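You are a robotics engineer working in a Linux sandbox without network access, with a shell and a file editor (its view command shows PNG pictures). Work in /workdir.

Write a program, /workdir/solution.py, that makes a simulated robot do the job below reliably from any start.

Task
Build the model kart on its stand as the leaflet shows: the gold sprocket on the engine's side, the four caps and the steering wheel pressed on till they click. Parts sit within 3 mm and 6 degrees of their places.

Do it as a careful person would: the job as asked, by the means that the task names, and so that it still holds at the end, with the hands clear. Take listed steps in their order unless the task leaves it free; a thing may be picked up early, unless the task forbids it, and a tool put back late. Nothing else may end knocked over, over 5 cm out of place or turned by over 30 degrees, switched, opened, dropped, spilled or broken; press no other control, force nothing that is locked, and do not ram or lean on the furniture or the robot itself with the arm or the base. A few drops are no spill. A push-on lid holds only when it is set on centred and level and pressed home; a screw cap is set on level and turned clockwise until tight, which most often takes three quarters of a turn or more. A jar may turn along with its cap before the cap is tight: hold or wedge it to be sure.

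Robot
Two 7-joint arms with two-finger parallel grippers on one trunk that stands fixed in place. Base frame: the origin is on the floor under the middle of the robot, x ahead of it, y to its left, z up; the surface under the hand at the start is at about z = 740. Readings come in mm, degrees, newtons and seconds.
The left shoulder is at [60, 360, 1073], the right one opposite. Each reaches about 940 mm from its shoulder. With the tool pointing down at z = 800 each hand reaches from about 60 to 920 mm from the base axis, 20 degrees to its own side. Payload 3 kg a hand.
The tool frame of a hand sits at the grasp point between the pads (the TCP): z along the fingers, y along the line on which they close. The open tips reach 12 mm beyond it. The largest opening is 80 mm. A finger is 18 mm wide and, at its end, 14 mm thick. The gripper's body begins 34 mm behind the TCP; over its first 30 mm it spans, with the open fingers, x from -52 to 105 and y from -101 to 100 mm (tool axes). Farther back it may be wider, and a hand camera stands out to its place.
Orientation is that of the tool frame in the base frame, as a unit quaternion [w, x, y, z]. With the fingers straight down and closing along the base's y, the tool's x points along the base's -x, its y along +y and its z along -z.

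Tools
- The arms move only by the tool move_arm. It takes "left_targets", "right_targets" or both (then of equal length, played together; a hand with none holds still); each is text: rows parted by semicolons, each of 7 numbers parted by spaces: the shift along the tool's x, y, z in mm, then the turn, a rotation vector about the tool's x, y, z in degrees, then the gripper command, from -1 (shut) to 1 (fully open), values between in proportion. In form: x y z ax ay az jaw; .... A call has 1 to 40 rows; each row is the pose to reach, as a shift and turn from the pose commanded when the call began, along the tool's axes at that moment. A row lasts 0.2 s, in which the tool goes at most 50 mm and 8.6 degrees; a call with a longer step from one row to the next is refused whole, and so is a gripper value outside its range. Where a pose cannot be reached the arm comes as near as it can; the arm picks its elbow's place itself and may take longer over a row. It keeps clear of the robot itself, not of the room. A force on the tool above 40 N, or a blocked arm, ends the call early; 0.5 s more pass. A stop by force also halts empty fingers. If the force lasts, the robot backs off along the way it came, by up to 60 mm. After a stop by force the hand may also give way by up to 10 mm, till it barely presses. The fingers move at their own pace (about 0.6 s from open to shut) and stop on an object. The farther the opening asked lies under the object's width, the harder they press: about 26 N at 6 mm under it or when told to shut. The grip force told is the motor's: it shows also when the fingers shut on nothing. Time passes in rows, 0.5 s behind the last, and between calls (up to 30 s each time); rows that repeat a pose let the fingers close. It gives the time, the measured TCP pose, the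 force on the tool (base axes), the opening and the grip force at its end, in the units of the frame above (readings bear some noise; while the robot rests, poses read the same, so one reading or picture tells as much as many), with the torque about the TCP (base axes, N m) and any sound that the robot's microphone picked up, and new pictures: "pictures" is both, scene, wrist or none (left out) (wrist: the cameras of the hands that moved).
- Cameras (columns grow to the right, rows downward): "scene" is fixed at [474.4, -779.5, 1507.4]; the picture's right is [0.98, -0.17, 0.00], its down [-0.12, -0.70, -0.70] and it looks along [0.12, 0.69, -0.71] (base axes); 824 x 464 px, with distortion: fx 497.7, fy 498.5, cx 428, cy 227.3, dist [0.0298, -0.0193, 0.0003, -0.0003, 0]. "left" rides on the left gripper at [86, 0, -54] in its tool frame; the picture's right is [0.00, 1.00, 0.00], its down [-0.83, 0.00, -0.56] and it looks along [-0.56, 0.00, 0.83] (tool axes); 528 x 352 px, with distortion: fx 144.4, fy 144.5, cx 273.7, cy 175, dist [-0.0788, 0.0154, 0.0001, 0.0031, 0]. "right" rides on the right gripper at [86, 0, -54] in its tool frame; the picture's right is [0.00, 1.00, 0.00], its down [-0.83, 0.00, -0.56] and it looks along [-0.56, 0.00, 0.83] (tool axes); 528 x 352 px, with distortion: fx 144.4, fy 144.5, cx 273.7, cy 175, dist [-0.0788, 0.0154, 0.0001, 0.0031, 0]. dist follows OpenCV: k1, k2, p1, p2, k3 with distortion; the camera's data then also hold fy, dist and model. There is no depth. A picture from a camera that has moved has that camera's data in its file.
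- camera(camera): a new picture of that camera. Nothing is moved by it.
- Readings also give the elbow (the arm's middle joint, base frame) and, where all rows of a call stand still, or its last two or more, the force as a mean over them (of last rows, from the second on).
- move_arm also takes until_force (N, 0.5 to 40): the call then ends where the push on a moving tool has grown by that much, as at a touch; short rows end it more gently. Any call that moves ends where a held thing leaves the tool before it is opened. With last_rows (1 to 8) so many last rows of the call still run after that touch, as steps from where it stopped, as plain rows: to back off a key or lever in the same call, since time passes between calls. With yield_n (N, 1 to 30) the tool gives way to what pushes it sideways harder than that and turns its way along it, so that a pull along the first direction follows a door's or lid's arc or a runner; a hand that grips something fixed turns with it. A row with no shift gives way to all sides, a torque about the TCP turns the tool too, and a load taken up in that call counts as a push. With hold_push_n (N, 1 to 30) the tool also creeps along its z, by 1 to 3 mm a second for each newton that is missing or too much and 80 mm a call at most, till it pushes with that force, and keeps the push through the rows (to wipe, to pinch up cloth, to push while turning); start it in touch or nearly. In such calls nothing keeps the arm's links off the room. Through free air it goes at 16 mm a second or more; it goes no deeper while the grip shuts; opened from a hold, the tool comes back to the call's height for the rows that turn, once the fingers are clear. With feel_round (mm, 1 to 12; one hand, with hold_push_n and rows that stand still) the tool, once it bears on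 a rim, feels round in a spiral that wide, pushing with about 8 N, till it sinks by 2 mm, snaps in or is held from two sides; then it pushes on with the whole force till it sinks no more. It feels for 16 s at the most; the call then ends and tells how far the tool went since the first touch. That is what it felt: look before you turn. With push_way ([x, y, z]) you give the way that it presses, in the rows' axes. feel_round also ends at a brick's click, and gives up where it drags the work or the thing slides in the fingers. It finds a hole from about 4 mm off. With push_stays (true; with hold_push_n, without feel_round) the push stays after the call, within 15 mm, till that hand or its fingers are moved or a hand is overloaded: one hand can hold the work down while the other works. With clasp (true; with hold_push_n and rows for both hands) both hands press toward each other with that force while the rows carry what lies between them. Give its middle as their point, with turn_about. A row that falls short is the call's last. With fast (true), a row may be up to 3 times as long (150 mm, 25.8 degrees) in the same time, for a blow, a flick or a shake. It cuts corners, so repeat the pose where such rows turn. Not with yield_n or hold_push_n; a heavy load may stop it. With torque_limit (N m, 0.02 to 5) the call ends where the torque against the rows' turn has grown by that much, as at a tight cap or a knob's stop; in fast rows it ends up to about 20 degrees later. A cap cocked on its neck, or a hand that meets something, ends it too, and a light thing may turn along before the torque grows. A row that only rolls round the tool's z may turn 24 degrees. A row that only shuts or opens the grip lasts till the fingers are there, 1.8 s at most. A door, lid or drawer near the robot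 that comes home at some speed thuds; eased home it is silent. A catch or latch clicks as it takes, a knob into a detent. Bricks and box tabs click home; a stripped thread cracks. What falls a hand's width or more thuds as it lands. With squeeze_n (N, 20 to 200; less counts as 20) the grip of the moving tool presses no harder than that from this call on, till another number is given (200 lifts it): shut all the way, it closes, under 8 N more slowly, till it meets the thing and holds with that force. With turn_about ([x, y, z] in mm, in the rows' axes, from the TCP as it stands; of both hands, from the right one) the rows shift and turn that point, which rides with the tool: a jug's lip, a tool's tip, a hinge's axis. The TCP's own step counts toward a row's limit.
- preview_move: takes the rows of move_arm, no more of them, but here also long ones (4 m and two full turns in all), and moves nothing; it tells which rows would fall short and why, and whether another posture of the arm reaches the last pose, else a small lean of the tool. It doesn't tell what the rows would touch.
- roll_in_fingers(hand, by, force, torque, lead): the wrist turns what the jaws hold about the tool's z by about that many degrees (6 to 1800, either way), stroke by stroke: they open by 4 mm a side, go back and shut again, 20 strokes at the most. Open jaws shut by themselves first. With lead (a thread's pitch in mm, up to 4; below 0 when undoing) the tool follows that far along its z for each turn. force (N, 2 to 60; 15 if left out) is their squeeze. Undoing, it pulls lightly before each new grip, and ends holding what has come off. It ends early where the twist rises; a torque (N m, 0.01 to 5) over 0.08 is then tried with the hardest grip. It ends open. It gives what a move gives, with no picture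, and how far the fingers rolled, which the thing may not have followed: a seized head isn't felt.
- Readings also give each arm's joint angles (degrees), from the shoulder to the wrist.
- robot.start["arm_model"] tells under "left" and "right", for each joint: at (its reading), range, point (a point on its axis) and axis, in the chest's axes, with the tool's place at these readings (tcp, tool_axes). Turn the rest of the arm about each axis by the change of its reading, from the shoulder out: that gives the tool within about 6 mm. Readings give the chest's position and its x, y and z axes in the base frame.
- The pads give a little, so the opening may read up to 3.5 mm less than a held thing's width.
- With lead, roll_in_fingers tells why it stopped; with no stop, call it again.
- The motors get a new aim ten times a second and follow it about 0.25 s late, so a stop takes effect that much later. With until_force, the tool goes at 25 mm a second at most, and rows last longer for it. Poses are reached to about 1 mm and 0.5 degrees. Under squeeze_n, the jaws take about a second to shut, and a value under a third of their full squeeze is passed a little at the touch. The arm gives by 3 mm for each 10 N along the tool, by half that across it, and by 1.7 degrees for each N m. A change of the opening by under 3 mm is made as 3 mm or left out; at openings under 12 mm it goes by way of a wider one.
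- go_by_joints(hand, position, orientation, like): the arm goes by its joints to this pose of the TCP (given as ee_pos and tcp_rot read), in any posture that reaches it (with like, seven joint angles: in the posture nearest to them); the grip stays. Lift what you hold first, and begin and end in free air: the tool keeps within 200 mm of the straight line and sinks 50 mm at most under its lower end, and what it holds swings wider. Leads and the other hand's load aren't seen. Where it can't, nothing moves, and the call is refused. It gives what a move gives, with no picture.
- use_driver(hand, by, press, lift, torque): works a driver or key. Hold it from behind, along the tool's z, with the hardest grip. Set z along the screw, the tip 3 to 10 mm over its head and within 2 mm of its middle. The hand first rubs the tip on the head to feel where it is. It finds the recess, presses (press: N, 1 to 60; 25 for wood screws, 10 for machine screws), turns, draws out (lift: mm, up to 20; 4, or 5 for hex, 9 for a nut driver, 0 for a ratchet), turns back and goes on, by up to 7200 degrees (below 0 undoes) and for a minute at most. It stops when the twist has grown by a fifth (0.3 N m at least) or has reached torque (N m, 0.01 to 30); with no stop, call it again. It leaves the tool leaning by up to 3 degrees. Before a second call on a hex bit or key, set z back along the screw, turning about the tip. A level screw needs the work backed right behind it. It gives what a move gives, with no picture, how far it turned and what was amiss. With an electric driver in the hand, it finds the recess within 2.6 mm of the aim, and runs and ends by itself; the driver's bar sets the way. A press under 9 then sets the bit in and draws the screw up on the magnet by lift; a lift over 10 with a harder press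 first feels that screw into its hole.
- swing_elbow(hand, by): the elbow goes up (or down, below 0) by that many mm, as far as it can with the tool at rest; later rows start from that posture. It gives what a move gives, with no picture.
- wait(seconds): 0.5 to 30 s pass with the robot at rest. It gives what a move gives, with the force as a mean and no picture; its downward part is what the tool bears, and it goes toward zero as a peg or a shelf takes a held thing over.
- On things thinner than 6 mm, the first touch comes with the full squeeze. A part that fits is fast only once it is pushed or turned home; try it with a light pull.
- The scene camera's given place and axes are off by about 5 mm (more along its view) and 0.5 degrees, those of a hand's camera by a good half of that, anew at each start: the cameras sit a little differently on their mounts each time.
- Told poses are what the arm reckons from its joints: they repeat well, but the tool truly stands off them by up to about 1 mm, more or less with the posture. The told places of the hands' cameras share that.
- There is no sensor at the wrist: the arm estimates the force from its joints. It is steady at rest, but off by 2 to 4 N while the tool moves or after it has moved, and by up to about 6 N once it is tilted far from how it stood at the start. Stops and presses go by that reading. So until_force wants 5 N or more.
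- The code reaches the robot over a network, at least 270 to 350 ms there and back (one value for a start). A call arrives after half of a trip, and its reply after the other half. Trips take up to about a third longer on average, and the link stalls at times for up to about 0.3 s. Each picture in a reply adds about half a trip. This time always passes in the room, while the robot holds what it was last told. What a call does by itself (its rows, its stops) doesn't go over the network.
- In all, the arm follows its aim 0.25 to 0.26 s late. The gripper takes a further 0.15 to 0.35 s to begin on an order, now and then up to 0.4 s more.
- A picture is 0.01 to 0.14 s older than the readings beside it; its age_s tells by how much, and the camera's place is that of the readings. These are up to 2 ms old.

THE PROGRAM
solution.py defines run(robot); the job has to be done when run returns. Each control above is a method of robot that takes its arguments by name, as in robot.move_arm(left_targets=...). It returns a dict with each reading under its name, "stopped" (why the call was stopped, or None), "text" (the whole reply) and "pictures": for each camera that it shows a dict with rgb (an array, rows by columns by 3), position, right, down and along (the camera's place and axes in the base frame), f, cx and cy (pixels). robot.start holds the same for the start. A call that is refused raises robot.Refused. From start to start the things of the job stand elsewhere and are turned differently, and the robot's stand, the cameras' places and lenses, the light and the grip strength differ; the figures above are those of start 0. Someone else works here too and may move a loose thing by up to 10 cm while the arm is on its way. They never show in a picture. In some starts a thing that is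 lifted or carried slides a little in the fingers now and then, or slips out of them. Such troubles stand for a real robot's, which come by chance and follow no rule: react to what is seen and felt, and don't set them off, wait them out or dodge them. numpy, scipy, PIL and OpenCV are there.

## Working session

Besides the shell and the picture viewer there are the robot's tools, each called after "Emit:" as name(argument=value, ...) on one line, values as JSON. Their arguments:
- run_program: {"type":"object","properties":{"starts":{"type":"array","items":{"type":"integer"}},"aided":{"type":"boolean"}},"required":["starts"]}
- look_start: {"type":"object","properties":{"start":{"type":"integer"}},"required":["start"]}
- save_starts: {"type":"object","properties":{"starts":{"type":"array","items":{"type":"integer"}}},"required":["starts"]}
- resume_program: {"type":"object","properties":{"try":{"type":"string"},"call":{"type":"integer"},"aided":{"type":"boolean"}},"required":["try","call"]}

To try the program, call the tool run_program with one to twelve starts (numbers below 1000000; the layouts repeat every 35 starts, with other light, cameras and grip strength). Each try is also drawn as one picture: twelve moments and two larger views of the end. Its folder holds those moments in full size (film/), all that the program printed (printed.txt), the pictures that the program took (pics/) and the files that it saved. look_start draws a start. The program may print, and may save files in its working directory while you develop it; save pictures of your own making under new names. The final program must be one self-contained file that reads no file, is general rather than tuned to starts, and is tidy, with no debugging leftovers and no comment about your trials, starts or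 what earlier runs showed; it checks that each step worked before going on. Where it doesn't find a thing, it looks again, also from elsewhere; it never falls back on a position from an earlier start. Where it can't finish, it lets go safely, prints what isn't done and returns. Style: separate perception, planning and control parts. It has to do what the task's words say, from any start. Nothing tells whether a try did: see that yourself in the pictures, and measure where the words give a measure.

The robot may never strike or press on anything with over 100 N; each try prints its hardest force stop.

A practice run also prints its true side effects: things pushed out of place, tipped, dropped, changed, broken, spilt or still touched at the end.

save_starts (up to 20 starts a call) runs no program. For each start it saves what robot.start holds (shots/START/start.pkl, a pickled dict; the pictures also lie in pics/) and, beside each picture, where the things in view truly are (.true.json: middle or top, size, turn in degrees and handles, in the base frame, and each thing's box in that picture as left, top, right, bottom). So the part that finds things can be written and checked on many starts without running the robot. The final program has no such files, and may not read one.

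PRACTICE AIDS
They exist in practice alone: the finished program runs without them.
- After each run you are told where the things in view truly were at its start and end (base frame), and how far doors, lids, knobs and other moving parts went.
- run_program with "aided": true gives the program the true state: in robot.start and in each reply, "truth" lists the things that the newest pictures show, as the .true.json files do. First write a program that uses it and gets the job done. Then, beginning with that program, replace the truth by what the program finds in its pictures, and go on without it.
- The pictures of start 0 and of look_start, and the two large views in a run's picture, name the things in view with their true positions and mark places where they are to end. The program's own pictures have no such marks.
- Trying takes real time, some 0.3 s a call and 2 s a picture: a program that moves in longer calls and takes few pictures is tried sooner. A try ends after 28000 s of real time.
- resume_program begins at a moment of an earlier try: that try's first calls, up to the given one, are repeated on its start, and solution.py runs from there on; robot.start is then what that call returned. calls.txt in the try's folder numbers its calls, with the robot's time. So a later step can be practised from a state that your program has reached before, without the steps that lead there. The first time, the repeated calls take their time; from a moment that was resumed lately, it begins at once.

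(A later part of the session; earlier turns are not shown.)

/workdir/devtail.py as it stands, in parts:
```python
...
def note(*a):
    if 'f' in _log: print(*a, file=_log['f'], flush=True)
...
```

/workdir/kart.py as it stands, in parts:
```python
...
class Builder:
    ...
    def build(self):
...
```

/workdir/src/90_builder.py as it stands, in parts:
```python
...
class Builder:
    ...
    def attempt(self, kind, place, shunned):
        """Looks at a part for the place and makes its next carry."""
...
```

```bash
cd /workdir; cat src/90_builder.py src/85_scout.py src/80_arms.py
```

```text
# ======================================================================================
# Control: building
# ======================================================================================

ATTEMPTS, ROUNDS, ELBOW_ROOM = 10, 3, 50.0


class Outcome(enum.Enum):
    """How an attempt ends."""
    FITTED = "the part is at its place"
    MOVED = "things may lie otherwise now"
    REFUSED = "the part wouldn't go on"
    STUCK = "there is nothing to be tried"


class Builder:
    """Fits the parts in the leaflet's order; one that won't go is tried again after the others."""

    def __init__(self, robot):
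        self.world, self.arms = World(), Arms(robot)
        self.pilot = Pilot(self.arms, self.world)
        self.scout = Scout(self.pilot)
        self.handler = Handler(self.scout)

    def build(self):
        self.scout.first_survey()
        for _ in range(ROUNDS):
            visits = collections.Counter()
            while jobs := [(kind, place) for kind, place in self.world.ready_places() if visits[id(place)] < 2]:
                kind, place = jobs[0]
                visits[id(place)] += 1 if self.fit(kind, place) else 2
            if self.scout.check_kart() and not self.world.open_places():
                return

    def fit(self, kind, place):
        """Works at one place; tells whether it is filled, or has to wait for a part that has come off."""
        shunned = []
        for _ in range(ATTEMPTS):
            outcome = Outcome.MOVED
            try:
                outcome = self.attempt(kind, place, shunned)
            except Slip:
                note("SLIP")  #dev
            self.handler.empty_hand()
            if outcome is Outcome.FITTED:
                self.world.fitted.append((kind, place))
                checkpoint(self)  #dev
                return True
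            if outcome is Outcome.STUCK:
                return False
            if outcome is Outcome.REFUSED and not self.scout.check_kart():
                return True
        return False

    def choose(self, kind, place):
        """The loose part of this kind that is easiest to bring to the place and a carry for that, as far as there are any."""
        for offset in ((0, 0, 0), (-60, 55, 0), None):
            parts = [part for part in self.world.loose if part.kind is kind]
            if parts:
                plans = [(part, self.pilot.planner(part).direct(part.pose, self.world.chassis @ place)) for part in parts]
                return min(plans, key=lambda pair: np.inf if pair[1] is None else pair[1].cost)
            if offset is not None:
                self.scout.survey(offset)
        return None, None

    def attempt(self, kind, place, shunned):
        """Looks at a part for the place and makes its next carry."""
        part, guess = self.choose(kind, place)
        if part is None:
            return Outcome.STUCK
        views, goal = self.scout.examine(part, guess and guess.pick), self.world.chassis @ place
        if views is None:
            return Outcome.MOVED
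        if part.is_at(goal) and not kind.clicks:
            self.world.loose.remove(part)
            return Outcome.FITTED
        plan = self.pilot.planner(part, shunned).next_carry(goal)
        note("plan", part.kind.name, plan and (plan.pick.hand, plan.final, plan.onward is not None, round(plan.cost, 1), plan.width, plan.pick.opening, plan.put.opening, tell(plan.pick.tool), tell(inverse(plan.put.pose) @ plan.put.tool)))  #dev
        if plan is None:
            return Outcome.MOVED if self.make_room(part, goal) else Outcome.STUCK
        if not self.handler.pick(part, plan, views):
            shunned.append(plan.pick.tool)
        elif plan.onward is not None:
            self.handler.hand_over(plan)
        elif (stop := self.handler.stop_for(plan.put)) is not None:
            if plan.final:
                shunned.append(stop.tool)
                return Outcome.FITTED if self.handler.insert(stop) else Outcome.REFUSED
            self.handler.set_down(stop)
        return Outcome.MOVED

    def make_room(self, part, goal):
        """Takes up the nearest other part that hems this one in or lies at its goal; tells whether it did."""
        world, shape = self.world, part.kind.shape
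        seated = {Sighting(kind, world.chassis @ place, 0): place for kind, place in world.removable()}
        spaces = {other: min(space_between(shape, pose, *other.body) for pose in ([part.pose] if other in seated else [part.pose, goal]))
                  for other in [*world.loose, *seated] if other is not part}
        for other in sorted((other for other in spaces if spaces[other] < ELBOW_ROOM), key=spaces.get):
            note("make room", other.kind.name, round(spaces[other]))  #dev
            if other in seated:
                world.take_off(seated[other], other)
            views = self.scout.examine(other)
            plan = None if views is None else self.pilot.planner(other).out_of_the_way()
            if plan is not None and self.handler.pick(other, plan, views):
                return True
        return False

    def withdraw(self):
        """Puts down what is still held and takes the hands away."""
        with contextlib.suppress(Trouble):
            self.handler.empty_hand()
        for hand in list(self.pilot.out):
            with contextlib.suppress(Slip):
                self.pilot.park(hand)


def run(robot):
    builder = Builder(robot)
    try:
        builder.build()
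    except (Trouble, robot.Refused) as trouble:
        print("Stopped:", trouble)
    builder.withdraw()
    left = [kind.name for kind, _ in builder.world.open_places()]
    print("Not fitted: " + ", ".join(left) if left else "The kart is built.")
# ======================================================================================
# Control: looking
# ======================================================================================

class Trouble(Exception):
    """The job can't go on."""


class Scout:
    """Takes the cameras to where they are needed and keeps the world up to date."""

    def __init__(self, pilot):
        self.pilot, self.arms, self.world = pilot, pilot.arms, pilot.world

    def view(self, hand):
        return View(self.world.cameras[hand], *self.arms.shoot(hand))

    def _sweep(self, middle):
        shots = {}
        for hand in HANDS:
            self.arms.asked[hand] = FULL_OPENING
            tools = survey_tools(self.arms.kinematics[hand], hand, middle)
            shots[hand] = [self.arms.shoot(hand) for tool in tools if self.pilot.go(hand, tool)]
        return shots

    def first_survey(self):
        """Finds the chassis, the leaflet and the parts."""
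        pictures = list(self.arms.robot.start["pictures"].values())
        for attempt in range(3):
            middle = mat_middle(pictures)
            if middle is not None:
                shots = self._sweep(middle)
                self.arms.align()
                views = self.world.set_up(shots, middle, self.arms.mounts)
                if views is not None:
                    self.world.take_stock(views)
                    return
                pictures = [picture for taken in shots.values() for picture, _ in taken]
            else:
                for hand in HANDS:
                    self.pilot.go(hand, shift(500, (150 + 150 * attempt) * SIDE[hand], 1150) @ DOWN)
                    pictures.append(self.arms.shoot(hand)[0])
        raise Trouble("the chassis wasn't found")

    def survey(self, offset=(0, 0, 0)):
        """Looks at the whole table anew."""
        shots = self._sweep(self.world.chassis[:3, 3] + offset)
        self.world.loose = []
        self.world.take_stock([View(self.world.cameras[hand], *shot) for hand in HANDS for shot in shots[hand]])

    def look_at(self, point, **wishes):
        """Two close views of a point."""
        hand, tools = close_tools(self.pilot.planner(), point, **wishes)
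        if hand is not None:
            self.arms.asked[hand] = FULL_OPENING
            tools.sort(key=lambda tool: gap_between(tool, self.arms.pose(hand))[0])
        return [self.view(hand) for tool in tools if self.pilot.go(hand, tool)]

    def examine(self, part, liked=None):
        """Looks closely at a loose part and notes how it lies; gives the views, or None if it is gone.

        liked: the stop at which it will likely be taken.
        """
        world, views = self.world, []
        for _ in range(2):
            views += self.look_at(part.centre, liked=liked, unlike=part.seen_from, away=70 if part.score else 110)
            part.seen_from = views[-1].tool if views else None
            found = world.search(part, views, 30)
            if found is None or found.score < GOOD_SCORE:
                rivals = [found, world.search(part, views, 130), world.search_on_top(part, views, 100)]
                found = max(filter(None, rivals), key=lambda rival: rival.score, default=None)
            note("examine", part.kind.name, found and (round(found.score, 2), np.round(part.kind.gap(found.pose, part.pose), 1), show(found)))  #dev
            if found is not None:
                moved = np.linalg.norm(found.centre - part.centre) > 25
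                part.pose, part.score = found.pose, found.score
                if moved:
                    views, part.seen_from = [], None
                elif found.score > GOOD_SCORE and found.upright:
                    break
        if found is None:
            world.loose.remove(part)
            return None
        return views

    def check_kart(self):
        """Looks the kart over; a part that is no longer at its place counts as loose again. Tells whether all are."""
        world, views, count = self.world, [], len(self.world.fitted)
        for ahead in (70, -70):
            views += self.look_at(carry(world.chassis, [ahead, 0, 25]), unlike=views[-1].tool if views else None, away=90)
        chassis = world.follow_chassis(views) if views else None
        for kind, place in world.removable() if views else ():
            if found := self.doubt(kind, chassis @ place, views, place):
                world.take_off(place, found)
        return len(world.fitted) == count

    def doubt(self, kind, goal, views, entry):
        """How a part lies if neither these views nor closer ones show it at its goal; else None.

        entry: the sighting or place under which the world knows the part.
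        """
        found = self.world.inspect(kind, goal, views, entry)
        if not found.is_at(goal) and (views := self.look_at(carry(goal, kind.shape.centre))):
            found = self.world.inspect(kind, goal, views, entry)
        return None if found.is_at(goal) else found


# ======================================================================================
# Control: the arms
# ======================================================================================

TOUCH, MOST_ROWS = 7.0, 40


class Slip(Exception):
    """What a hand held has left its fingers or moved in them."""


class Arms:
    """Moves the hands and keeps the newest readings."""

    def __init__(self, robot):
        self.robot = robot
        self.biases = dict.fromkeys(HANDS, np.zeros(3))
        self._read(robot.start)
        self.pairs = {hand: [(self.pose(hand), camera_pose(robot.start["pictures"][hand]))] for hand in HANDS}
        self.mounts = {hand: mount_of(self.pairs[hand])[0] for hand in HANDS}
        self.kinematics = {hand: Kinematics(robot.start, hand) for hand in HANDS}
        self.asked = dict.fromkeys(HANDS, FULL_OPENING)
        self.held_widths = {}
        self.clicks = 0

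    def _read(self, reply):
        self.reply = reply
        self.poses = {hand: shift(*self.biases[hand]) @ self._told_pose(hand) for hand in HANDS}

    def _told_pose(self, hand):
        w, x, y, z = self.reply[hand + "_tcp_rot"]
        return frame(self.reply[hand + "_ee_pos"], Rotation.from_quat([x, y, z, w]).as_matrix())

    def _moved(self, hand, reply):
        self._read(reply)
        self.clicks += any(sound in reply.get("heard", "") for sound in ("snap", "click"))
        if hand in self.held_widths and abs(self.opening(hand) - self.held_widths[hand]) > 3:
            self.held_widths[hand] = self.opening(hand)
            raise Slip
        return not reply["stopped"]

    def align(self):
        """Brings the hands' readings into line with the told places of their cameras."""
        for hand in HANDS:
            self.mounts[hand], self.biases[hand] = mount_of(self.pairs[hand])
        self._read(self.reply)

    def pose(self, hand):
        return self.poses[hand]

    def opening(self, hand):
        return self.reply[hand + "_grip_width"]

    def joints(self, hand):
        return np.array(self.reply[hand + "_joint angles"])

    def is_at(self, hand, goal, slack=3.0):
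        distance, angle = gap_between(self.pose(hand), goal)
        return distance < slack and angle < 0.7 * slack

    def _rows(self, hand, steps, **options):
        jaw = 2 * self.asked[hand] / FULL_OPENING - 1
        rows = np.c_[steps[:, :3, 3], rotvec(steps), np.full(len(steps), jaw)]
        text = "; ".join(" ".join(f"{value:.3f}" for value in row) for row in rows)
        return self._moved(hand, self.robot.move_arm(**{hand + "_targets": text}, **options))

    def glide(self, hand, *goals, step=42.0, swing=7.5, rest=0, **options):
        """Goes in straight lines through the goals and rests for some rows, unless something stops it."""
        while goals:
            poses = in_steps([self.pose(hand), *goals], step, swing) + [goals[-1]] * rest
            poses, goals = poses[:MOST_ROWS], poses[MOST_ROWS:]
            if not self._rows(hand, inverse(self.pose(hand)) @ poses, **options) or not self.is_at(hand, poses[-1], 5):
                return

    def creep(self, hand, goal, step=4.0, force=TOUCH):
        """Goes slowly and stops at a touch; tells whether it got to the goal."""
        self.glide(hand, goal, step=step, swing=3, rest=1, until_force=force)
        return self.is_at(hand, goal, 2)

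    def set_opening(self, hand, opening):
        self.held_widths.pop(hand, None)
        self.asked[hand] = opening
        self._rows(hand, np.eye(4)[None])

    def grip(self, hand, width):
        """Shuts the fingers; tells whether they hold something of that width."""
        self.set_opening(hand, 0)
        if -3 < self.opening(hand) - width < 2.5:
            self.held_widths[hand] = self.opening(hand)
        return hand in self.held_widths

    def push_down(self, hand, force, rows, **options):
        down = (self.pose(hand)[:3, :3].T @ -UP).tolist()
        self._rows(hand, np.array([np.eye(4)] * rows), hold_push_n=force, push_way=down, **options)

    def go_by_joints(self, hand, goal):
        x, y, z, w = Rotation.from_matrix(goal[:3, :3]).as_quat()
        like = self.kinematics[hand].solve([goal])[0][0]
        try:
            self._moved(hand, self.robot.go_by_joints(hand=hand, position=goal[:3, 3].tolist(),
                                                      orientation=[w, x, y, z], like=like.tolist()))
        except self.robot.Refused:
            return False
        return self.is_at(hand, goal, 5)

    def raise_elbow(self, hand):
        """Takes the elbow back up if it has wandered to one side."""
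        usual = self.kinematics[hand].solve([self.pose(hand)])[0][0]
        if abs(usual[4] - self.joints(hand)[4]) > 45:
            note("elbow", hand, usual.round(), self.joints(hand).round(), self.reply[hand + "_elbow"])  #dev
            with contextlib.suppress(self.robot.Refused):
                self._moved(hand, self.robot.swing_elbow(hand=hand, by=300))
            note("      now", self.joints(hand).round(), self.reply[hand + "_elbow"])  #dev

    def shoot(self, hand):
        """A picture from a hand's camera, and the opening of its fingers."""
        picture = self.robot.camera(camera=hand)["pictures"][hand]
        self.pairs[hand].append((self._told_pose(hand), camera_pose(picture)))
        note("      settle", tell(inverse(self.poses[hand]) @ camera_pose(picture) @ inverse(self.mounts[hand])), picture["age_s"])  #dev
        self.poses[hand] = camera_pose(picture) @ inverse(self.mounts[hand])
        return picture, self.opening(hand)


class Pilot:
    """Takes the hands through free air; the one that isn't working is parked."""

    def __init__(self, arms, world):
        self.arms, self.world = arms, world
        self.out = set(HANDS)

    def planner(self, part=None, shunned=()):
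        return Planner(self.world, self.arms.kinematics, part, shunned)

    def park(self, hand):
        """Takes an empty hand out of the way."""
        self._travel(hand, parking(hand), hand_probes(self.arms.opening(hand)))
        self.out.discard(hand)

    def go(self, hand, goal, load=np.zeros((0, 3)), alone=True):
        """Brings the hand, with the points of its load, to the goal; tells whether it got there."""
        for other in self.out - {hand} if alone else ():
            self.park(other)
        self.out.add(hand)
        probes = np.vstack([hand_probes(self.arms.opening(hand)), finger_probes(np.array(self.arms.asked[hand])), load])
        return self._travel(hand, goal, probes)

    def _travel(self, hand, goal, probes):
        self.arms.raise_elbow(hand)
        return self._follow(hand, goal, probes) or (self._unwind(hand, goal) and self._follow(hand, goal, probes))

    def _follow(self, hand, goal, probes):
        arms = self.arms
        room = self.planner().room if self.world.chassis is not None else None
        arms.glide(hand, *route(arms.kinematics[hand], room, arms.pose(hand), arms.joints(hand), goal, probes), rest=1)
        return arms.is_at(hand, goal, 5)

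    def _unwind(self, hand, goal):
        """Goes up into free air, and there by its joints into a posture that suits the goal."""
        note("go failed", hand, gap_between(self.arms.pose(hand), goal), self.arms.joints(hand))  #dev
        arms, kinematics = self.arms, self.arms.kinematics[hand]
        eased = shift(z=50) @ kinematics.eased(arms.pose(hand), arms.joints(hand))
        arms.glide(hand, eased, in_free_air(kinematics, eased))
        return arms.pose(hand)[2, 3] > FREE_HEIGHT - 60 and arms.go_by_joints(hand, in_free_air(kinematics, goal))
```

```bash
cd /workdir; cat build.sh ev.sh sl.sh c.sh devtail.py; cat src/25_parts.py; cat src/50_world.py
```

```text
#!/bin/bash
# ./build.sh [stop_at] : kart.py and dev solution.py ; ./build.sh final : clean solution.py
cd /workdir; cat src/*.py devtail.py > kart.py
if [ "$1" = final ]; then cat src/*.py | grep -v '#dev$' > solution.py; else (cat kart.py; echo "STOP_AT = ${1:-99}") > solution.py; fi
#!/bin/bash
# ./ev.sh RUNPREFIX : events of interest
for d in runs/$1*; do
  echo "== $d snaps $(grep -c "snap'" $d/log.txt) plans $(grep -c '^plan' $d/log.txt) $(grep '^END' $d/log.txt)"
  awk '/^   #/{n=$1} /^=====/{k=$2$3} /^(SLIP|fell|hindered|make room|elbow|pick failed|go failed|replanning|hand over|Traceback|plan .* None$|examine .* None$)|inspect.* False|40 N|thud|blocked|missing \[./{print n,k,$0} /^plan [a-z ]* \(.[a-z]*., False/{print n,k,"regrasp",$0}' $d/log.txt | sed -E 's/ survey .* missing/ missing/; s/regrasp plan [a-z ]*\(.([lr])[a-z]*., False, ([TF])[a-z]*, ([0-9.]*).*/regrasp \1 \2 \3/; s/ at [-0-9. ]*yaw.*//; s/ +#[0-9]+ t[0-9]+ move//; s/->.*(40 N|thud|blocked).*/\1/' | ./c.sh ${2:-100} | head -${3:-14}
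done
#!/bin/bash
# sl.sh RUN from to [width]: log slice without plain moves
awk -v a="#$2" -v b="#$3" '$1==a{f=1} f{print} $1==b{exit}' runs/$1/log.txt | grep -vE "^   #.* move . [0-9]*r  -> .*[0-9] *$" | ./c.sh ${4:-170}
#!/bin/bash
sed -E -e "s/, 'push_way': \[[^]]*\]//; s/np.float64//g; s/(\.[0-9]{2})[0-9]+/\1/g; s/; the commanded pose now[a-z' ]*//; s/\((left|right) hand\): //" | grep -vE "settle|scores" | cut -c1-${1:-170}


# ---- dev tail ----
import os, pickle, time, traceback, resource
_log = {}
def note(*a):
    if 'f' in _log: print(*a, file=_log['f'], flush=True)
def tell(p): return '[%.1f %.1f %.1f | %.1f %.1f %.1f]' % (*p[:3, 3], *rotvec(p))
def show(p):
    s = 'at %.1f %.1f %.1f yaw %.0f tilt %.0f' % (*p.centre, np.degrees(np.arctan2(p.pose[1, 0], p.pose[0, 0])), tilt_of(p.pose))
    T = [t for t in _log.get('truth') or [] if p.kind.name.split()[-1] in t['name'] and np.linalg.norm(p.centre - t['centre']) < 25]
    if T:
        t = min(T, key=lambda t: np.linalg.norm(p.centre - t['centre'])); s += ' TRUE %s %s yaw %s tilt %s' % (t['name'][-5:], np.round(t['centre'] - p.centre, 1), t['yaw'], t['tilt'])
    return s
class Proxy:
    def __init__(s, robot): s.robot, s.start, s.Refused, s.n = robot, robot.start, robot.Refused, 0
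    def __getattr__(s, name):
        def call(**k):
            r = getattr(s.robot, name)(**k); s.n += 1; h = k.get('hand') or k.get('camera') or ('left' if 'left_targets' in k else 'right')
            if r.get('truth'): _log['truth'] = r['truth']
            o = {a: b for a, b in k.items() if 'targets' not in a and a not in ('position', 'orientation', 'like', 'push_way')}
            rows = k.get(h + '_targets', '').count(';') + 1; extra = {a: b for a, b in r.items() if a not in s.start and a != 'pictures' and 'joints allow' not in a and 'mean force' not in a and 'stopped in' not in a and 'stops so' not in a}
            if name != 'camera': note('   #%d t%.0f %s %s %dr %s -> %s F%s w%.1f %s %s' % (s.n, r['time'], name[:4], h[0], rows, o or '', r[h + '_ee_pos'], r[h + '_wrist_force'], r[h + '_grip_width'], (r['stopped'] or '').replace('the force on the tool changed by as much as was asked', 'TOUCH').replace('stopped in ', '')[:70], extra or ''))
            else: note('   #%d pic %s' % (s.n, h[0]))
            return r
        return call
def checkpoint(b):
    w = b.world; n = b.arms.robot.n
    pickle.dump(dict(n=n, cameras=w.cameras, chassis=w.chassis, ground=w.ground.pose, leaflet=w.leaflet, loose=[(p.kind.name, p.pose, p.score) for p in w.loose], fitted=[(k.name, p) for k, p in w.fitted], kin=b.arms.kinematics, asked=b.arms.asked, out=b.pilot.out) and
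        dict(n=n, cameras={h: {a: v for a, v in vars(c).items() if a != 'sources'} for h, c in w.cameras.items()}, chassis=w.chassis, ground=w.ground.pose, leaflet=w.leaflet, loose=[(p.kind.name, p.pose, p.score) for p in w.loose], fitted=[(k.name, p) for k, p in w.fitted], start=_log['start'], biases=b.arms.biases, asked=b.arms.asked, out=b.pilot.out), open('state%d.pkl' % n, 'wb'))
    note('== checkpoint', n, 'fitted', len(w.fitted), 'real %.0f cpu %.0f MB %.0f' % (time.time() - _log['t0'], time.process_time(), resource.getrusage(0).ru_maxrss / 1024))
def restore(w, d):
    K = {k.name: k for k in BUILD_ORDER}
    for h, c in d['cameras'].items():
        cam = w.cameras[h] = Camera.__new__(Camera); vars(cam).update(c)
        flat = (np.stack(np.meshgrid(*map(np.arange, FLAT_SIZE)), axis=-1) - FLAT_MIDDLE) / FLAT_FOCAL; cam.sources = cam.project(np.dstack([flat, np.ones(flat.shape[:2])])).astype(np.float32)
    w.chassis, w.ground, w.leaflet = d['chassis'], Ground(d['ground']), d['leaflet']; w.loose = [Sighting(K[n], p, s) for n, p, s in d['loose']]
    w.fitted = [(K[n], min(K[n].places, key=lambda q: np.abs(q - p).sum())) for n, p in d['fitted']]
Arms._pose0 = staticmethod(lambda r, h: frame(r[h + '_ee_pos'], Rotation.from_quat(np.roll(r[h + '_tcp_rot'], -1)).as_matrix()))
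_run, _first, _fit = run, Scout.first_survey, Builder.fit
def run(robot):
    _log.update(f=open('log.txt', 'w'), t0=time.time()); P = Proxy(robot); d = None
    if robot.start['time'] > 1:
        d = pickle.load(open(open('/workdir/resume.txt').read().strip(), 'rb')); P.n = d['n']; P.start = {**d['start'], **robot.start}; P.start['pictures'] = {h: dict(position=(m := Arms._pose0(P.start, h) @ d['cameras'][h]['in_tool'])[:3, 3], right=m[:3, 0], down=m[:3, 1], along=m[:3, 2]) for h in HANDS}
    _log['start'] = {k: P.start[k] for k in ('arm_model', 'chest position', 'chest axes')}
    def first(s):
        if d is None:
            _first(s); note('mounts', *(tell(m) for m in s.arms.mounts.values()), *(b.round(2) for b in s.arms.biases.values())); note('survey', tell(s.world.chassis), [(p.kind.name, round(p.score, 2), round(tilt_of(p.pose))) for p in s.world.loose if p.score < 1 or not p.upright], 'missing', [k.name for k in BUILD_ORDER if s.world.missing(k)]); checkpoint(s)
        else: restore(s.world, d); s.arms.asked, s.pilot.out, s.arms.biases = d['asked'], d['out'], d['biases']; s.arms.mounts = {h: c.in_tool for h, c in s.world.cameras.items()}; s.arms._read(s.arms.reply)
    def fit(s, kind, place):
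        if not any(k is kind and p is place for k, p in s.world.fitted):
            if len(s.world.fitted) >= STOP_AT: raise Trouble('dev stop')
            note('=====', kind.name); return _fit(s, kind, place)
    Scout.first_survey, Builder.fit = first, fit
    try: _run(P)
    except Exception: note(traceback.format_exc()); print(traceback.format_exc()[-600:])
    note('END real %.0f cpu %.0f' % (time.time() - _log['t0'], time.process_time()))
import numpy as _np; _np.set_printoptions(legacy='1.25')
class Kind:
    """A kind of part: its shape, its places on the chassis and the turns that leave it the same.

    holds: for each axis along which the jaws may close, the spots for the pads' middle (None: anywhere).
    makeshifts: further grips, as (tool pose, width), that only serve to move the part.
    depth: how far above its place it begins to go on. sits_on: the kind that has to be there before it.
    raised: how high its holder lifts it. lean: the turn about y from which it is best taken.
    lookalike: a turn that leaves it looking nearly the same. holes: the mouths that tell it from its lookalike.
    filling: further pieces for the fingers to keep out of. plain: the score that it has at least where it sits.
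    """

    def __init__(self, name, pieces, places, symmetries=(), holds=None, makeshifts=(), clicks=False, depth=7.3,
                 sits_on=None, raised=0.0, lean=0.0, lookalike=None, holes=(), filling=(), plain=0.35):
        self.name, self.pieces, self.places = name, pieces, places
        self.symmetries = np.array([np.eye(4), *symmetries])
        self.holds, self.makeshifts = holds or dict.fromkeys("xyz"), makeshifts
        self.clicks, self.depth, self.sits_on = clicks, depth, sits_on
        self.raised, self.lean, self.filling = raised, lean, filling
        self.lookalike, self.holes, self.plain = lookalike, holes, plain

    def shape(self):
        shape = Shape(self.pieces)
        shape.solid = Shape([*self.pieces, *self.filling]) if self.filling else shape
        return shape

    def nearest_twin(self, pose, other):
        """Among the poses that look like this one, the one that is turned least from the other."""
        twins = pose @ self.symmetries
        return twins[np.argmax(np.einsum("nij,ij->n", twins[:, :3, :3], other[:3, :3]))]

    def gap(self, pose, other):
        return gap_between(self.nearest_twin(pose, other), other, self.shape.centre)

    def long_way(self):
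        """The axis of a part that is too long to be gripped by its ends and has a foot; else None."""
        size = self.shape.high - self.shape.low
        return np.eye(3)[np.argmax(size)] if size.max() > 80 and len(self.symmetries) <= 2 else None

    def as_gripped(self, in_hand, opening):
        """The part's pose in a hand, or its lookalike if the opening of the fingers speaks for that."""
        poses = [in_hand] if self.lookalike is None or self.holes else [in_hand, in_hand @ self.lookalike]
        widths = [np.ptp(carry(pose, self.shape.corners)[:, 1]) for pose in poses]
        return poses[np.argmin(np.abs(np.array(widths) - opening - 0.6))]


HALF_TURN = [turn(z=180)]
AXLE = Kind("rear axle", rear_axle(), [shift(-81, 0, 13)], [turn(y=angle) for angle in range(3, 360, 3)],
            depth=12.5, holds={"x": [(0, 0, 0)]}, makeshifts=[(shift(0, y, 17.5) @ turn(y=180), 28.4) for y in (-80.3, 80.3)])
AXLE_CAP = Kind("axle cap", axle_cap(), [shift(-81, 46, 17.2), shift(-81, -46, 17.2)], HALF_TURN,
                clicks=True, sits_on=AXLE)
WHEEL = Kind("front wheel", front_wheel(), [shift(80, 48, 3.9), shift(80, -48, 3.9) @ turn(z=180)],
             [shift(z=14) @ turn(y=180)], depth=21, plain=0.7,
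             lookalike=shift(z=7) @ turn(y=90) @ shift(z=-7), holes=[shift(z=14), turn(y=180)],
             holds={"x": [(0, 0, z) for z in (2, 5, 7, 9, 12)] + [(0, 24.3, 7)], "y": None, "z": [(0, 0, 7), (0, 24.3, 7)]})
KINGPIN_CAP = Kind("kingpin cap", kingpin_cap(), [shift(80, 48, 18), shift(80, -48, 18)],
                   [turn(z=angle) for angle in range(3, 360, 3)], clicks=True, sits_on=WHEEL,
                   holds={"x": [(0, 0, z) for z in (0, 3, 6, 9, 10.5, 12)], "z": [(x, 0, 6) for x in (0, 3, 6)]})
SEAT = Kind("seat", seat(), [shift(-31, 0)], filling=seat_sides(), plain=0.7,
            makeshifts=[(shift(-33.5, y, 55.8) @ turn(y=-12.7) @ shift(z=-depth) @ turn(x=lean + 180) @ turn(z=90), 5.0)
                        for y in (-10, -5, 0, 5, 10) for depth in (-1, 1, 3) for lean in range(-70, 71, 7)])
RADIATOR = Kind("radiator", radiator(), [shift(-34, 41)], HALF_TURN)
ENGINE = Kind("engine", engine(), [shift(-40, -40)])
TANK = Kind("fuel tank", fuel_tank(), [shift(53, 0)], HALF_TURN, lookalike=turn(z=90))
SILENCER = Kind("silencer", silencer(), [shift(-110, 0)], HALF_TURN,
                holds={"x": [(0, y, z) for y in (-21, 0, 21) for z in (23.7, 28.5)], "y": None, "z": None})
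COLUMN = Kind("steering column", steering_column(), [shift(20, 0)], plain=0.62)
STEERING_WHEEL = Kind("steering wheel", steering_wheel(), [shift(16, 0, 45.5)], clicks=True, sits_on=COLUMN,
                      raised=10, holds={"y": [(-2.5, 0, 17.2)]}, lean=-27.8)
NOSE = Kind("nose cone", nose_cone(), [shift(119, 0)], plain=0.7)
PANEL = Kind("number panel", number_panel(), [shift(88, 0)])
BUMPER = Kind("rear bumper", rear_bumper(), [shift(-134, 0)], HALF_TURN, plain=0.7)
POD = Kind("side pod", side_pod(), [shift(-3, 70), shift(-3, -70) @ turn(z=180)], plain=0.7)
BUILD_ORDER = [AXLE, AXLE_CAP, WHEEL, KINGPIN_CAP, SEAT, RADIATOR, ENGINE, TANK, SILENCER,
               COLUMN, STEERING_WHEEL, NOSE, PANEL, BUMPER, POD]
SEARCH_ORDER = [AXLE, BUMPER, NOSE, POD, PANEL, SEAT, ENGINE, TANK, WHEEL, STEERING_WHEEL,
                COLUMN, SILENCER, RADIATOR, KINGPIN_CAP, AXLE_CAP]

CHASSIS = Kind("chassis", chassis() + stand(), [])
LEAFLET = Kind("leaflet", leaflet(), [])
HOLDERS, FINGER, PALM = Shape(holders() + pedals()), Shape(finger()), Shape(palm(), skin_step=5)
BOARD_MIDDLE, BOARD_HALF = np.array([4.0, 0.0]), np.array([420.0, 165.0])
DECK_OVER_MAT, MAT_OVER_TABLE, TABLE_GUESS = 17.0, 10.0, 740.0


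def fingers(tool, opening):
    """Both fingers as (shape, pose) bodies."""
    return [(FINGER, tool @ turn(z=angle) @ shift(y=opening / 2)) for angle in (0, 180)]


class Ground:
    """The table with the kit's board on it."""

    def __init__(self, chassis_pose):
        yaw = np.degrees(np.arctan2(chassis_pose[1, 0], chassis_pose[0, 0]))
        self.pose = shift(*chassis_pose[:3, 3]) @ turn(z=yaw)
        self.mat = chassis_pose[2, 3] - DECK_OVER_MAT
        self.table = self.mat - MAT_OVER_TABLE

    def beyond_edge(self, points):
        """How far points lie outside the board's rim (below zero: inside it)."""
        local = (points[..., :2] - self.pose[:2, 3]) @ self.pose[:2, :2]
        return np.max(np.abs(local - BOARD_MIDDLE) - BOARD_HALF, axis=-1)

    def height(self, points):
        return np.where(self.beyond_edge(points) < 0, self.mat, self.table)

    def clearance(self, points):
        """Distance of points from the ground (below zero: sunk into it)."""
        return np.minimum(points[..., 2] - self.table, np.maximum(points[..., 2] - self.mat, self.beyond_edge(points)))


# ======================================================================================
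# Perception: what lies where
# ======================================================================================

SURE_SCORE, GOOD_SCORE = 0.7, 1.05


def find_leaflet(gallery, ground):
    """The pose of the leaflet behind the board, or None."""
    face = [(0.51 * z, y, z) for z in (8, 25, 45) for y in np.linspace(-203, 203, 9)]
    beside = [(-8, y, 0) for y in np.linspace(-200, 200, 9)] + [(0.51 * z, y, z) for z in (8, 25, 45) for y in (-220, 220)]
    signs = np.r_[np.ones(len(face)) / len(face), -np.ones(len(beside)) / len(beside)]
    best = np.array([*ground.pose[:2, 3] + [BOARD_HALF[1] + 70, 0], 0.0])
    for reach, counts in (((70, 360, 12), (15, 37, 7)), ((10, 20, 4), (9, 9, 9))):
        tried = best + list(itertools.product(*map(np.linspace, -np.array(reach), reach, counts)))
        poses = turns_about(np.outer(tried[:, 2], UP), shifts=np.c_[tried[:, :2], np.full(len(tried), ground.table)])
        points = carry(poses, face + beside).reshape(-1, 3)
        scores = gallery.votes_at(points, gallery.nearest(points, 3), PAPER).reshape(len(poses), -1) @ signs
        best = tried[np.argmax(scores)]
    return poses[np.argmax(scores)] if scores.max() > 0.3 else None


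def place_in_hand(kind, in_hand, view):
    """Two sightings of a held part: about where it was gripped, and the best one if it has slid or pivoted since."""
    tool = view.tool
    pose, pad = tool @ in_hand, carry(tool, PAD_MIDDLE * UP)
    across = unit(np.cross(tool[:3, 1], UP))
    axes = np.c_[across, tool[:3, 1], np.cross(across, tool[:3, 1])]
    moves = np.array(list(itertools.product(range(-12, 13, 2), [0], range(-30, 5, 2), range(-18, 19, 6))), float)
    slid = turns_about(np.outer(moves[:, 3], axes[:, 1]), pad, moves[:, :3] @ axes.T) @ pose
    scores = Gallery([view]).likeness(looks_of(kind), slid, np.zeros((len(slid), 1), int)) - 0.003 * np.abs(moves).sum(1)
    found = [sighting_near(kind, Prior(start, (0.6, 0.3, 1.2, 0.7, 3, 0.7), axes), [view], point=carry(inverse(start), pad))
             for start in (pose, shift(z=-4) @ pose, *distinct(kind, slid, scores, 5, 4, 8))]
    gaps = np.array([gap_between(one.pose, pose, carry(inverse(pose), pad)) for one in found[1:]])
    far = [one for one, gap in zip(found[1:], gaps) if gap[0] > 3 or gap[1] > 7]
    near = max((one for one in found if one not in far), key=lambda one: one.score + 0.07 * (one is found[0]))
    return near, max([near, *(one for one in far if one.centre[2] < near.centre[2] + 1)], key=lambda one: one.score)


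class World:
    """The chassis, the things round it, and the parts that are still loose or already fitted."""

    def __init__(self):
        self.cameras = {}
        self.chassis = self.ground = self.leaflet = None
        self.loose, self.fitted = [], []

    def bodies(self, without=None):
        fixed = [(CHASSIS.shape, self.chassis), (HOLDERS, self.ground.pose)]
        fixed += [(LEAFLET.shape, self.leaflet)] if self.leaflet is not None else []
        return (fixed + [(kind.shape, self.chassis @ place) for kind, place in self.fitted if place is not without]
                + [part.body for part in self.loose if part is not without])

    def gallery(self, views, without=None, see_through=False):
        return Gallery(views, [body for body in self.bodies(without) if body[0] is not HOLDERS], see_through)

    def set_up(self, shots, middle, mounts):
        """Calibrates the cameras and finds the chassis and the leaflet; gives the views, or None."""
        views = {}
        for hand, taken in shots.items():
            self.cameras[hand] = camera = Camera([picture for picture, _ in taken], mounts[hand])
            views[hand] = [View(camera, picture, opening) for picture, opening in taken]
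            calibrate(views[hand])
        every = [view for group in views.values() for view in group]
        level = Ground(shift(*middle + DECK_OVER_MAT * UP))
        cells = ground_cells(level, middle[:2], (150, 150), 6)
        found = Search(Gallery(every), level, CHASSIS, upright=True).best(cells)
        if found is None or found.score < SURE_SCORE:
            return None
        for group in views.values():
            calibrate(group, found.pose)
        near = sorted(every, key=lambda view: np.linalg.norm(view.eye - found.centre))[:10]
        self.chassis = Fit(CHASSIS.shape, Prior(found.pose, (2, 2, 2, 1, 1, 1)), near, reaches=(2, 1.5), most=400).pose
        self.ground = Ground(self.chassis)
        self.leaflet = find_leaflet(Gallery(every), self.ground)
        return every

    def missing(self, kind):
        return sum(other is kind for other, _ in self.open_places()) - sum(part.kind is kind for part in self.loose)

    def take_stock(self, views):
        """Looks all over the table, and then on the kart, for the parts that are not accounted for."""
        gallery = self.gallery(views)
        cells = ground_cells(self.ground, self.ground.pose[:2, 3], (330, 640))
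        for kind in SEARCH_ORDER:
            for _ in range(self.missing(kind)):
                found = Search(gallery, self.ground, kind).best(cells)
                if found is not None and found.score > SURE_SCORE:
                    self.loose.append(found)
                    gallery.claim(*found.body)
        for kind in SEARCH_ORDER:
            if self.missing(kind):
                near = sorted(views, key=lambda view: np.linalg.norm(view.eye - self.chassis[:3, 3]))[:10]
                found = self.search_on_top(Sighting(kind, self.chassis, 0), near, 150)
                self.loose += [] if found is None else [found]

    def search(self, part, views, reach):
        """Looks for a loose part round the spot where it was last seen; None if it isn't there."""
        if not views:
            return None
        centre = part.kind.shape.centre
        flips = turns_about([angle * axis for axis in np.eye(3) for angle in (90, 180, 270)], centre)
        cells = ground_cells(self.ground, part.centre[:2], (reach + 0.5 * part.kind.shape.radius,) * 2, 3.0)
        found = Search(self.gallery(views, part), self.ground, part.kind).best(cells, [part.pose, *(part.pose @ flips)])
        return found if found is not None and found.score > SURE_SCORE else None

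    def confirm(self, part, pose, views, last):
        """The part's pose with the help of one more view; None if that shows it no longer there."""
        shape = part.kind.shape
        others = nearby(self.bodies(part), part.centre, shape.radius + 80)
        alone = Fit(shape, Prior(pose, (1, 1, 1, 2, 2, 2)), [last], others)
        flat = abs(pose[2, :3] @ looks_of(part.kind).rests[:, 2, :3].T).max() > 0.9999
        fit = Fit(shape, Prior(pose, (1, 1, 0.5, 0.2, 0.2, 2) if flat else (1, 1, 1, 2, 2, 2)), [*views, last], others, (2, 1.5), most=300)
        note("confirm", tell(inverse(pose) @ alone.pose), round(alone.agreement, 2), tell(inverse(pose) @ fit.pose), round(fit.agreement, 2), show(Sighting(part.kind, fit.pose, 0)))  #dev
        return fit.pose if alone.agreement > 0.5 * fit.agreement and gap_between(alone.pose, pose, shape.centre)[0] < 3 else None

    def follow_chassis(self, views, others=()):
        """The chassis as these views show it; if it has moved, so has all that lies on its board."""
        others = [*others, *((kind.shape, self.chassis @ place) for kind, place in self.fitted)]
        fit = Fit(CHASSIS.shape, Prior(self.chassis, (2, 2, 0.8, 0.25, 0.25, 0.6)), views, others, (6, 4, 2.5, 1.5), most=1200)
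        note("chassis", tell(inverse(self.chassis) @ fit.pose), round(fit.agreement, 2), round(fit.length))  #dev
        if gap_between(fit.pose, self.chassis)[0] > 2.5 and fit.agreement > 0.4:
            slid = shift(z=self.chassis[2, 3] - fit.pose[2, 3]) @ Ground(fit.pose).pose @ inverse(Ground(self.chassis).pose)
            for part in self.loose:
                if self.ground.beyond_edge(part.centre) < 0:
                    part.pose = slid @ part.pose
            self.chassis = slid @ self.chassis
            self.ground = Ground(self.chassis)
        return fit.pose

    def open_places(self):
        """The kinds and places that are still to be filled, in their order."""
        return [(kind, place) for kind in BUILD_ORDER for place in kind.places
                if not any(place is taken for _, taken in self.fitted)]

    def search_on_top(self, part, views, reach):
        """Looks for a part that may lie on the kart or on other things."""
        if not views:
            return None
        terrain = Terrain(self.ground, self.bodies(part), part.centre, (reach + 120,) * 2, 2.0, (0,))
        cells = ground_cells(terrain, part.centre[:2], (reach + 0.5 * part.kind.shape.radius,) * 2, 3.0)
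        found = Search(self.gallery(views, part, True), terrain, part.kind).best(cells, [part.pose])
        return found if found is not None and found.score > SURE_SCORE else None

    def fallen(self, kind, pose):
        """A guess at how a part lies that fell from a pose."""
        corners = carry(pose, kind.shape.corners)
        return Sighting(kind, shift(z=-self.ground.clearance(corners).min()) @ pose, 0)

    def inspect(self, kind, goal, views, without):
        """How a part sits that was left at its goal: on its pegs, or hanging on top of one or both."""
        others = nearby(self.bodies(without), goal[:3, 3], kind.shape.radius + 80)
        cocked = turns_about(np.vstack([np.eye(3)[:2], -np.eye(3)[:2]]) * 220 / (kind.shape.radius - 5), goal[:3, 3], 4 * UP)
        starts = [goal, shift(z=kind.depth) @ goal, *(cocked @ goal if kind.shape.radius > 20 else ())]
        sightings = [sighting_near(kind, Prior(start, (0.7, 0.7, 2, 4, 4, 3)), views, others, np.zeros(3)) for start in starts]
        found = max(sightings, key=lambda one: one.score + 0.07 * (one is sightings[0]))
        note("inspect", kind.name, len(views), tell(inverse(goal) @ found.pose), round(found.score, 2), found.is_at(goal), show(found))  #dev
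        return found

    def ready_places(self):
        """The open places that wait for no other part."""
        waiting = self.open_places()
        return [(kind, place) for kind, place in waiting if not any(other is kind.sits_on for other, _ in waiting)]

    def removable(self):
        """The kinds and places of the fitted parts that nothing holds down."""
        return [(kind, place) for kind, place in self.fitted
                if not kind.clicks and not any(other.sits_on is kind for other, _ in self.fitted)]

    def take_off(self, place, found):
        """Notes that the part which was fitted at a place is loose again."""
        self.fitted = [(kind, taken) for kind, taken in self.fitted if taken is not place]
        self.loose.append(found)
```

```bash
cd /workdir; ./ev.sh 021 110 24
```

```text
== runs/021_start36 snaps 5 plans 19 END real 971 cpu 118
#50  missing []
#287 fueltank inspect fuel tank 1 [0.0 -0.2 -0.4 | 0.6 1.3 -0.1] 0.27 False
== runs/021_start41 snaps 5 plans 22 END real 1186 cpu 142
#50  missing []
#55 rearaxle examine rear axle None
#57 rearaxle elbow left [  21.   34.   -0.  106.   -0.   40. -158.] [ -23.   49.   50.  103.  -48.   52. -130.
#105 axlecap regrasp l F 3.0
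#182 kingpincap elbow right [ 26.  29.   1. 122.  21.  24. -82.] [-13.  36.  36. 122. -26.  25. -49.] [306.1, 
#255 radiator regrasp l F 4.7
#328 fueltank inspect fuel tank 1 [0.1 -0.2 -0.5 | 0.3 0.6 0.1] 0.01 False
== runs/021_start43 snaps 1 plans 3 END real 308 cpu 39
#50  missing []
#122 axlecap Traceback (most recent call last):
== runs/021_start44 snaps 4 plans 32 END real 1394 cpu 238
#50  missing []
#75 axlecap regrasp r F 7.3
#79 axlecap pick failed 15.8 12.00
#108 axlecap regrasp l F 2.3
#115 axlecap elbow left [  6.  13.   0. 155.   1.  11. -79.] [-46.  20.  42. 152. -47.  18. -44.] [216.0, 442.
#118 axlecap SLIP
#118 axlecap fell
#120 axlecap elbow left [ 36.  19.   0. 142.   2.  19. -86.] [-15.  29.  44. 139. -46.  27. -52.] [273.1, 355.
#275 engine elbow left [ 23.  24.  -0. 123.  -0.  33. -97.] [-33.  42.  57. 120. -51.  47. -64.] [304.1, 437.1
#297 fueltank elbow right [  0.  23.   0. 127.   0.  30. -60.] [ 123.  -42. -123.  123.  -52.   45.  -26.] [25
#307 fueltank elbow right [ -5.  31.  -0. 118.  -1.  31. -57.] [ 130.  -43. -135.  115.  -47.   42.  -27.] [27
#317 fueltank inspect fuel tank 1 [0.1 -0.2 -0.5 | 0.4 0.2 -0.8] 0.17 False
#317 fueltank elbow right [ 21.  23.   0. 133.   3.  23. -71.] [ 143.  -40. -126.  129.  -55.   38.  -32.] [29
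#322 silencer elbow right [ 23.  25.  -0. 119.  -0.  36.  52.] [ 151.  -41. -126.  115.  -46.   48.   82.] [30
#336 silencer SLIP
#336 silencer fell
#379 steeringwheel elbow right [ 25.  22.   0. 131.   0.  27. -65.] [ 140.  -48. -117.  126.  -63.   48.  -25.
#392 steeringwheel SLIP
#392 steeringwheel fell
#402 steeringwheel plan steering wheel None
#402 steeringwheel make room side pod 9
#409 steeringwheel pick failed 40.7 26.50
#411 nosecone elbow right [ 28.  13.   1. 157.  43.   9.  76.] [ 162.  -16. -146.  160.  -14.    6.  118.] [21
#418 nosecone elbow right [ -26.   15.   -0.  145.   -1.   21. -146.] [  82.  -39. -116.  140.  -62.   40. -10
== runs/021_start45 snaps 4 plans 16 END real 947 cpu 133
#50  missing ['seat']
#55 rearaxle examine rear axle None
#254 seat elbow right [  -6.   16.    0.  127.    0.   37. -186.] [ -69.   37.   65.  124.  -46.   49. -155.] 
#292 radiator regrasp l F 4.9
#304 radiator elbow left [ 51.  42.   0. 103.   4.  33. -42.] [ 14.  53.  41. 100. -45.  42. -13.] [326.9, 236
#315 radiator regrasp r F 4.8
#400 fueltank inspect fuel tank 1 [0.1 -0.2 -0.4 | 0.3 1.7 -0.1] 0.26 False
#476 steeringwheel Traceback (most recent call last):
== runs/021_start46 snaps 5 plans 23 END real 1089 cpu 139
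#50  missing []
#55 rearaxle regrasp l F 4.6
#91 axlecap regrasp l F 2.8
#129 axlecap regrasp l F 2.7
#313 engine SLIP
#360 fueltank inspect fuel tank 1 [0.1 -0.1 -0.2 | -0.1 1.1 -0.6] 0.14 False
== runs/021_start47 snaps 5 plans 19 END real 941 cpu 117
#50  missing []
#94 axlecap elbow left [  51.   20.    0.  136.    1.   24. -129.] [ -5.  35.  52. 132. -50.  36. -94.] [286.0
#292 fueltank inspect fuel tank 1 [0.1 0.0 -0.8 | -0.1 0.2 -1.2] 0.21 False
== runs/021_start53 snaps 5 plans 20 END real 990 cpu 127
#50  missing []
#102 axlecap go failed right (118.20, 22.27) [ 88.3  73.  -37.   56.3 165.  -32.9  62.3]
#290 fueltank inspect fuel tank 1 [0.1 -0.1 -0.7 | 0.4 1.4 -0.3] 0.21 False
#301 silencer elbow left [   4.   20.   -0.  132.   -0.   28. -145.] [ -54.   36.   56.  129.  -48.   40. -113
#341 steeringwheel elbow right [ 31.  42.  -0.  94.  -8.  48. -54.] [ -8.  57.  50.  91. -53.  63. -31.] [359.
#456 sidepod regrasp r F 8.4
#499 sidepod inspect rear bumper 4 [2.5 -0.6 2.2 | 1.4 0.0 -0.1] 1.11 False
== runs/021_start57 snaps 5 plans 25 END real 1213 cpu 169
#50  missing []
#62 rearaxle SLIP
#62 rearaxle fell
#97 axlecap SLIP
#97 axlecap fell
#132 axlecap regrasp l F 2.8
#377 steeringcolumn elbow left [  16.   31.    0.  115.    0.   34. -164.] [ -31.   45.   49.  112.  -48.   46
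#394 steeringcolumn SLIP
#415 steeringcolumn SLIP
#517 rearbumper regrasp l T 7.9
#529 rearbumper hand over True 17.6 17.60 [-0.3 -0.4 -0.9 | 0.2 -0.1 -0.2]
#533 rearbumper SLIP
#542 rearbumper elbow left [  36.   22.   -0.  107.   -0.   52. -174.] [ -25.   60.   80.  102.  -62.   76. -1
```

```bash
cd /workdir; cat > lint.py <<'EOF'
"""Undefined and unused names of the final build."""
import ast, builtins, re, symtable, sys, glob
text = "".join(l for f in sorted(glob.glob('src/*.py')) for l in open(f) if not l.rstrip().endswith('#dev'))
tree = ast.parse(text); top = symtable.symtable(text, 'sol', 'exec')
defined = {s.get_name() for s in top.get_symbols() if s.is_assigned() or s.is_imported() or s.is_namespace()}
def walk(t):
    yield t
    for c in t.get_children(): yield from walk(c)
used = set()
for t in walk(top):
    for s in t.get_symbols():
        if s.is_referenced() and (s.is_global() or t is top):
            used.add(s.get_name())
            if s.get_name() not in defined and not hasattr(builtins, s.get_name()): print('UNDEFINED', s.get_name(), 'in', t.get_name())
print('unused globals', sorted(defined - used - {'run'}))
attrs = {n.attr for n in ast.walk(tree) if isinstance(n, ast.Attribute) and isinstance(n.ctx, ast.Load)}
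stored = {n.attr for n in ast.walk(tree) if isinstance(n, ast.Attribute) and isinstance(n.ctx, ast.Store)}
meths = {f.name for c in ast.walk(tree) if isinstance(c, ast.ClassDef) for f in c.body if isinstance(f, ast.FunctionDef)}
print('unused methods', sorted(m for m in meths - attrs if not m.startswith('__')), 'unused attrs', sorted(stored - attrs))
selfs = {n.attr for n in ast.walk(tree) if isinstance(n, ast.Attribute) and isinstance(n.ctx, ast.Load) and isinstance(n.value, (ast.Name, ast.Attribute)) and ast.unparse(n.value).split('.')[-1] in ('self', 'arms', 'world', 'pilot', 'scout', 'handler', 'kind', 'plan', 'stop', 'part', 'view', 'shape', 'builder', 'kinematics', 'found', 'fit')}
fields = {t.target.id for c in ast.walk(tree) if isinstance(c, ast.ClassDef) for t in c.body if isinstance(t, ast.AnnAssign)}
fields |= {w for m in re.finditer(r'namedtuple\("\w+", "([^"]*)"', text) for w in m.group(1).replace(',', ' ').split()}
print('unknown attrs', sorted(selfs - stored - meths - fields))
for f in ast.walk(tree):
    if isinstance(f, ast.FunctionDef):
        loads = {n.id for n in ast.walk(f) if isinstance(n, ast.Name) and isinstance(n.ctx, ast.Load)}
        names = {n.id for n in ast.walk(f) if isinstance(n, ast.Name) and isinstance(n.ctx, ast.Store)} | {a.arg for a in f.args.args}
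        if (u := names - loads - {'_', 'self'}): print('unused local', f.name, sorted(u))
print('lines', text.count('\n'), 'long', [i + 1 for i, l in enumerate(text.split('\n')) if len(l) > 135])
EOF
python lint.py
```

```text
Traceback (most recent call last):
  File "/workdir/lint.py", line 4, in <module>
    tree = ast.parse(text); top = symtable.symtable(text, 'sol', 'exec')
IndentationError: expected an indented block after 'except' statement on line 2628
```

```bash
cd /workdir; python - <<'EOF'
import re
p='src/90_builder.py'; s=open(p).read()
s=s.replace('''            try:
                outcome = self.attempt(kind, place, shunned)
            except Slip:
                note("SLIP")  #dev
''','''            with contextlib.suppress(Slip):
                outcome = self.attempt(kind, place, shunned)
''')
open(p,'w').write(s)
p='devtail.py'; s=open(p).read()
s=s.replace("_run, _first, _fit =","Slip.__init__ = lambda s: note('SLIP')\n_run, _first, _fit =")
open(p,'w').write(s)
EOF
python lint.py; ./sl.sh 021_start43 100 125 | head -50
```

```text
UNDEFINED SEATED in _press_with_tips
unused globals []
unused methods [] unused attrs []
unknown attrs ['append', 'values']
unused local _refined ['swing']
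lines 2706 long [1389, 2678]
   #101 pic l
confirm [-0.1 0.0 0.2 | 0.3 -0.2 -0.2] 0.77 [-0.1 0.0 0.0 | 0.0 -0.0 0.1] 0.77 at 624.2 176.8 757.1 yaw 166 tilt 1
   #102 t213 move l 8r {'until_force': 7.0} -> [622.8, 171.4, 768.4] F[0.8, -0.7, 0.5] w43.4  
reach True [-0.1 0.7 -0.3 | 0.1 0.3 -0.0]
grip 29.7 30.00
   #104 t216 move l 5r {'until_force': 14.0} -> [622.3, 171.3, 783.8] F[0.8, -2.7, -3.0] w29.7  
   #106 pic l
in hand [-0.2 -0.0 -0.9 | 0.5 -1.3 -0.3] 1.42 at 624.0 176.7 801.6 yaw 166 tilt 2
   #108 pic l
in hand [0.1 0.0 -0.2 | 0.1 0.9 -0.1] 1.44 at 698.4 -36.1 823.9 yaw 90 tilt 1
   #109 t224 move l 6r {'until_force': 10.5} -> [692.0, -36.5, 814.8] F[0.8, -0.5, 0.4] w29.7  
   #110 pic l
in hand [0.3 -0.0 -0.4 | 0.1 1.2 -0.0] 1.43 at 698.7 -36.1 804.9 yaw 90 tilt 1
chassis [-1.3 2.2 -1.1 | -0.2 0.0 0.2] 0.65 4106
aim [-1.1 1.4 12.8 | -1.6 -0.1 -0.1]
   #111 t226 move l 2r {'until_force': 7.0} -> [693.0, -35.3, 812.6] F[1.4, 0.1, -0.7] w29.7  
   #112 t227 move l 2r {'until_force': 7.0} -> [695.0, -34.2, 812.0] F[-0.2, -0.3, -1.2] w29.7  
   #113 t230 move l 16r {'until_force': 7.0} -> [694.2, -35.4, 804.2] F[1.3, -0.1, 1.7] w29.7 row 11 TOUCH
down [0.4 0.1 1. ]
   #114 t233 move l 12r {'hold_push_n': 20} -> [694.4, -35.6, 803.6] F[-7.9, 6.0, 20.5] w29.7  
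   #115 t236 move l 12r {'hold_push_n': 25} -> [694.7, -35.6, 802.5] F[-6.9, 6.3, 23.6] w29.7  
   #116 t238 move l 5r {'hold_push_n': 4} -> [694.8, -35.6, 802.8] F[0.3, 0.9, 4.2] w29.7  
   #121 t246 move l 8r {'until_force': 7.0} -> [697.6, -34.6, 822.8] F[0.4, -0.4, 2.2] w0.0  
   #122 t250 move l 18r {'until_force': 7.0} -> [698.2, -34.6, 812.6] F[0.3, -0.5, 2.4] w0.0 row 16 TOUCH
Traceback (most recent call last):
  File "solution.py", line 2784, in run
    try: _run(P)
         ~~~~^^^
  File "solution.py", line 2724, in run
    builder.build()
    ~~~~~~~~~~~~~^^
  File "solution.py", line 2635, in build
    visits[id(place)] += 1 if self.fit(kind, place) else 2
                              ~~~~~~~~^^^^^^^^^^^^^
  File "solution.py", line 2782, in fit
    note('=====', kind.name); return _fit(s, kind, place)
                                     ~~~~^^^^^^^^^^^^^^^^
  File "solution.py", line 2645, in fit
    outcome = self.attempt(kind, place, shunned)
  File "solution.py", line 2692, in attempt
    return Outcome.FITTED if self.handler.insert(stop) else Outcome.REFUSED
                             ~~~~~~~~~~~~~~~~~~~^^^^^^
  File "solution.py", line 2514, in insert
    self._press_with_tips(hand, kind, goal, clicks)
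    ~~~~~~~~~~~~~~~~~~~~~^^^^^^^^^^^^^^^^^^^^^^^^^^
  File "solution.py", line 2587, in _press_with_tips
    if (arms.pose(hand) - tool)[2, 3] < SEATED + 2:
                                        ^^^^^^
NameError: name 'SEATED' is not defined. Did you mean: 'SEAT'?
```

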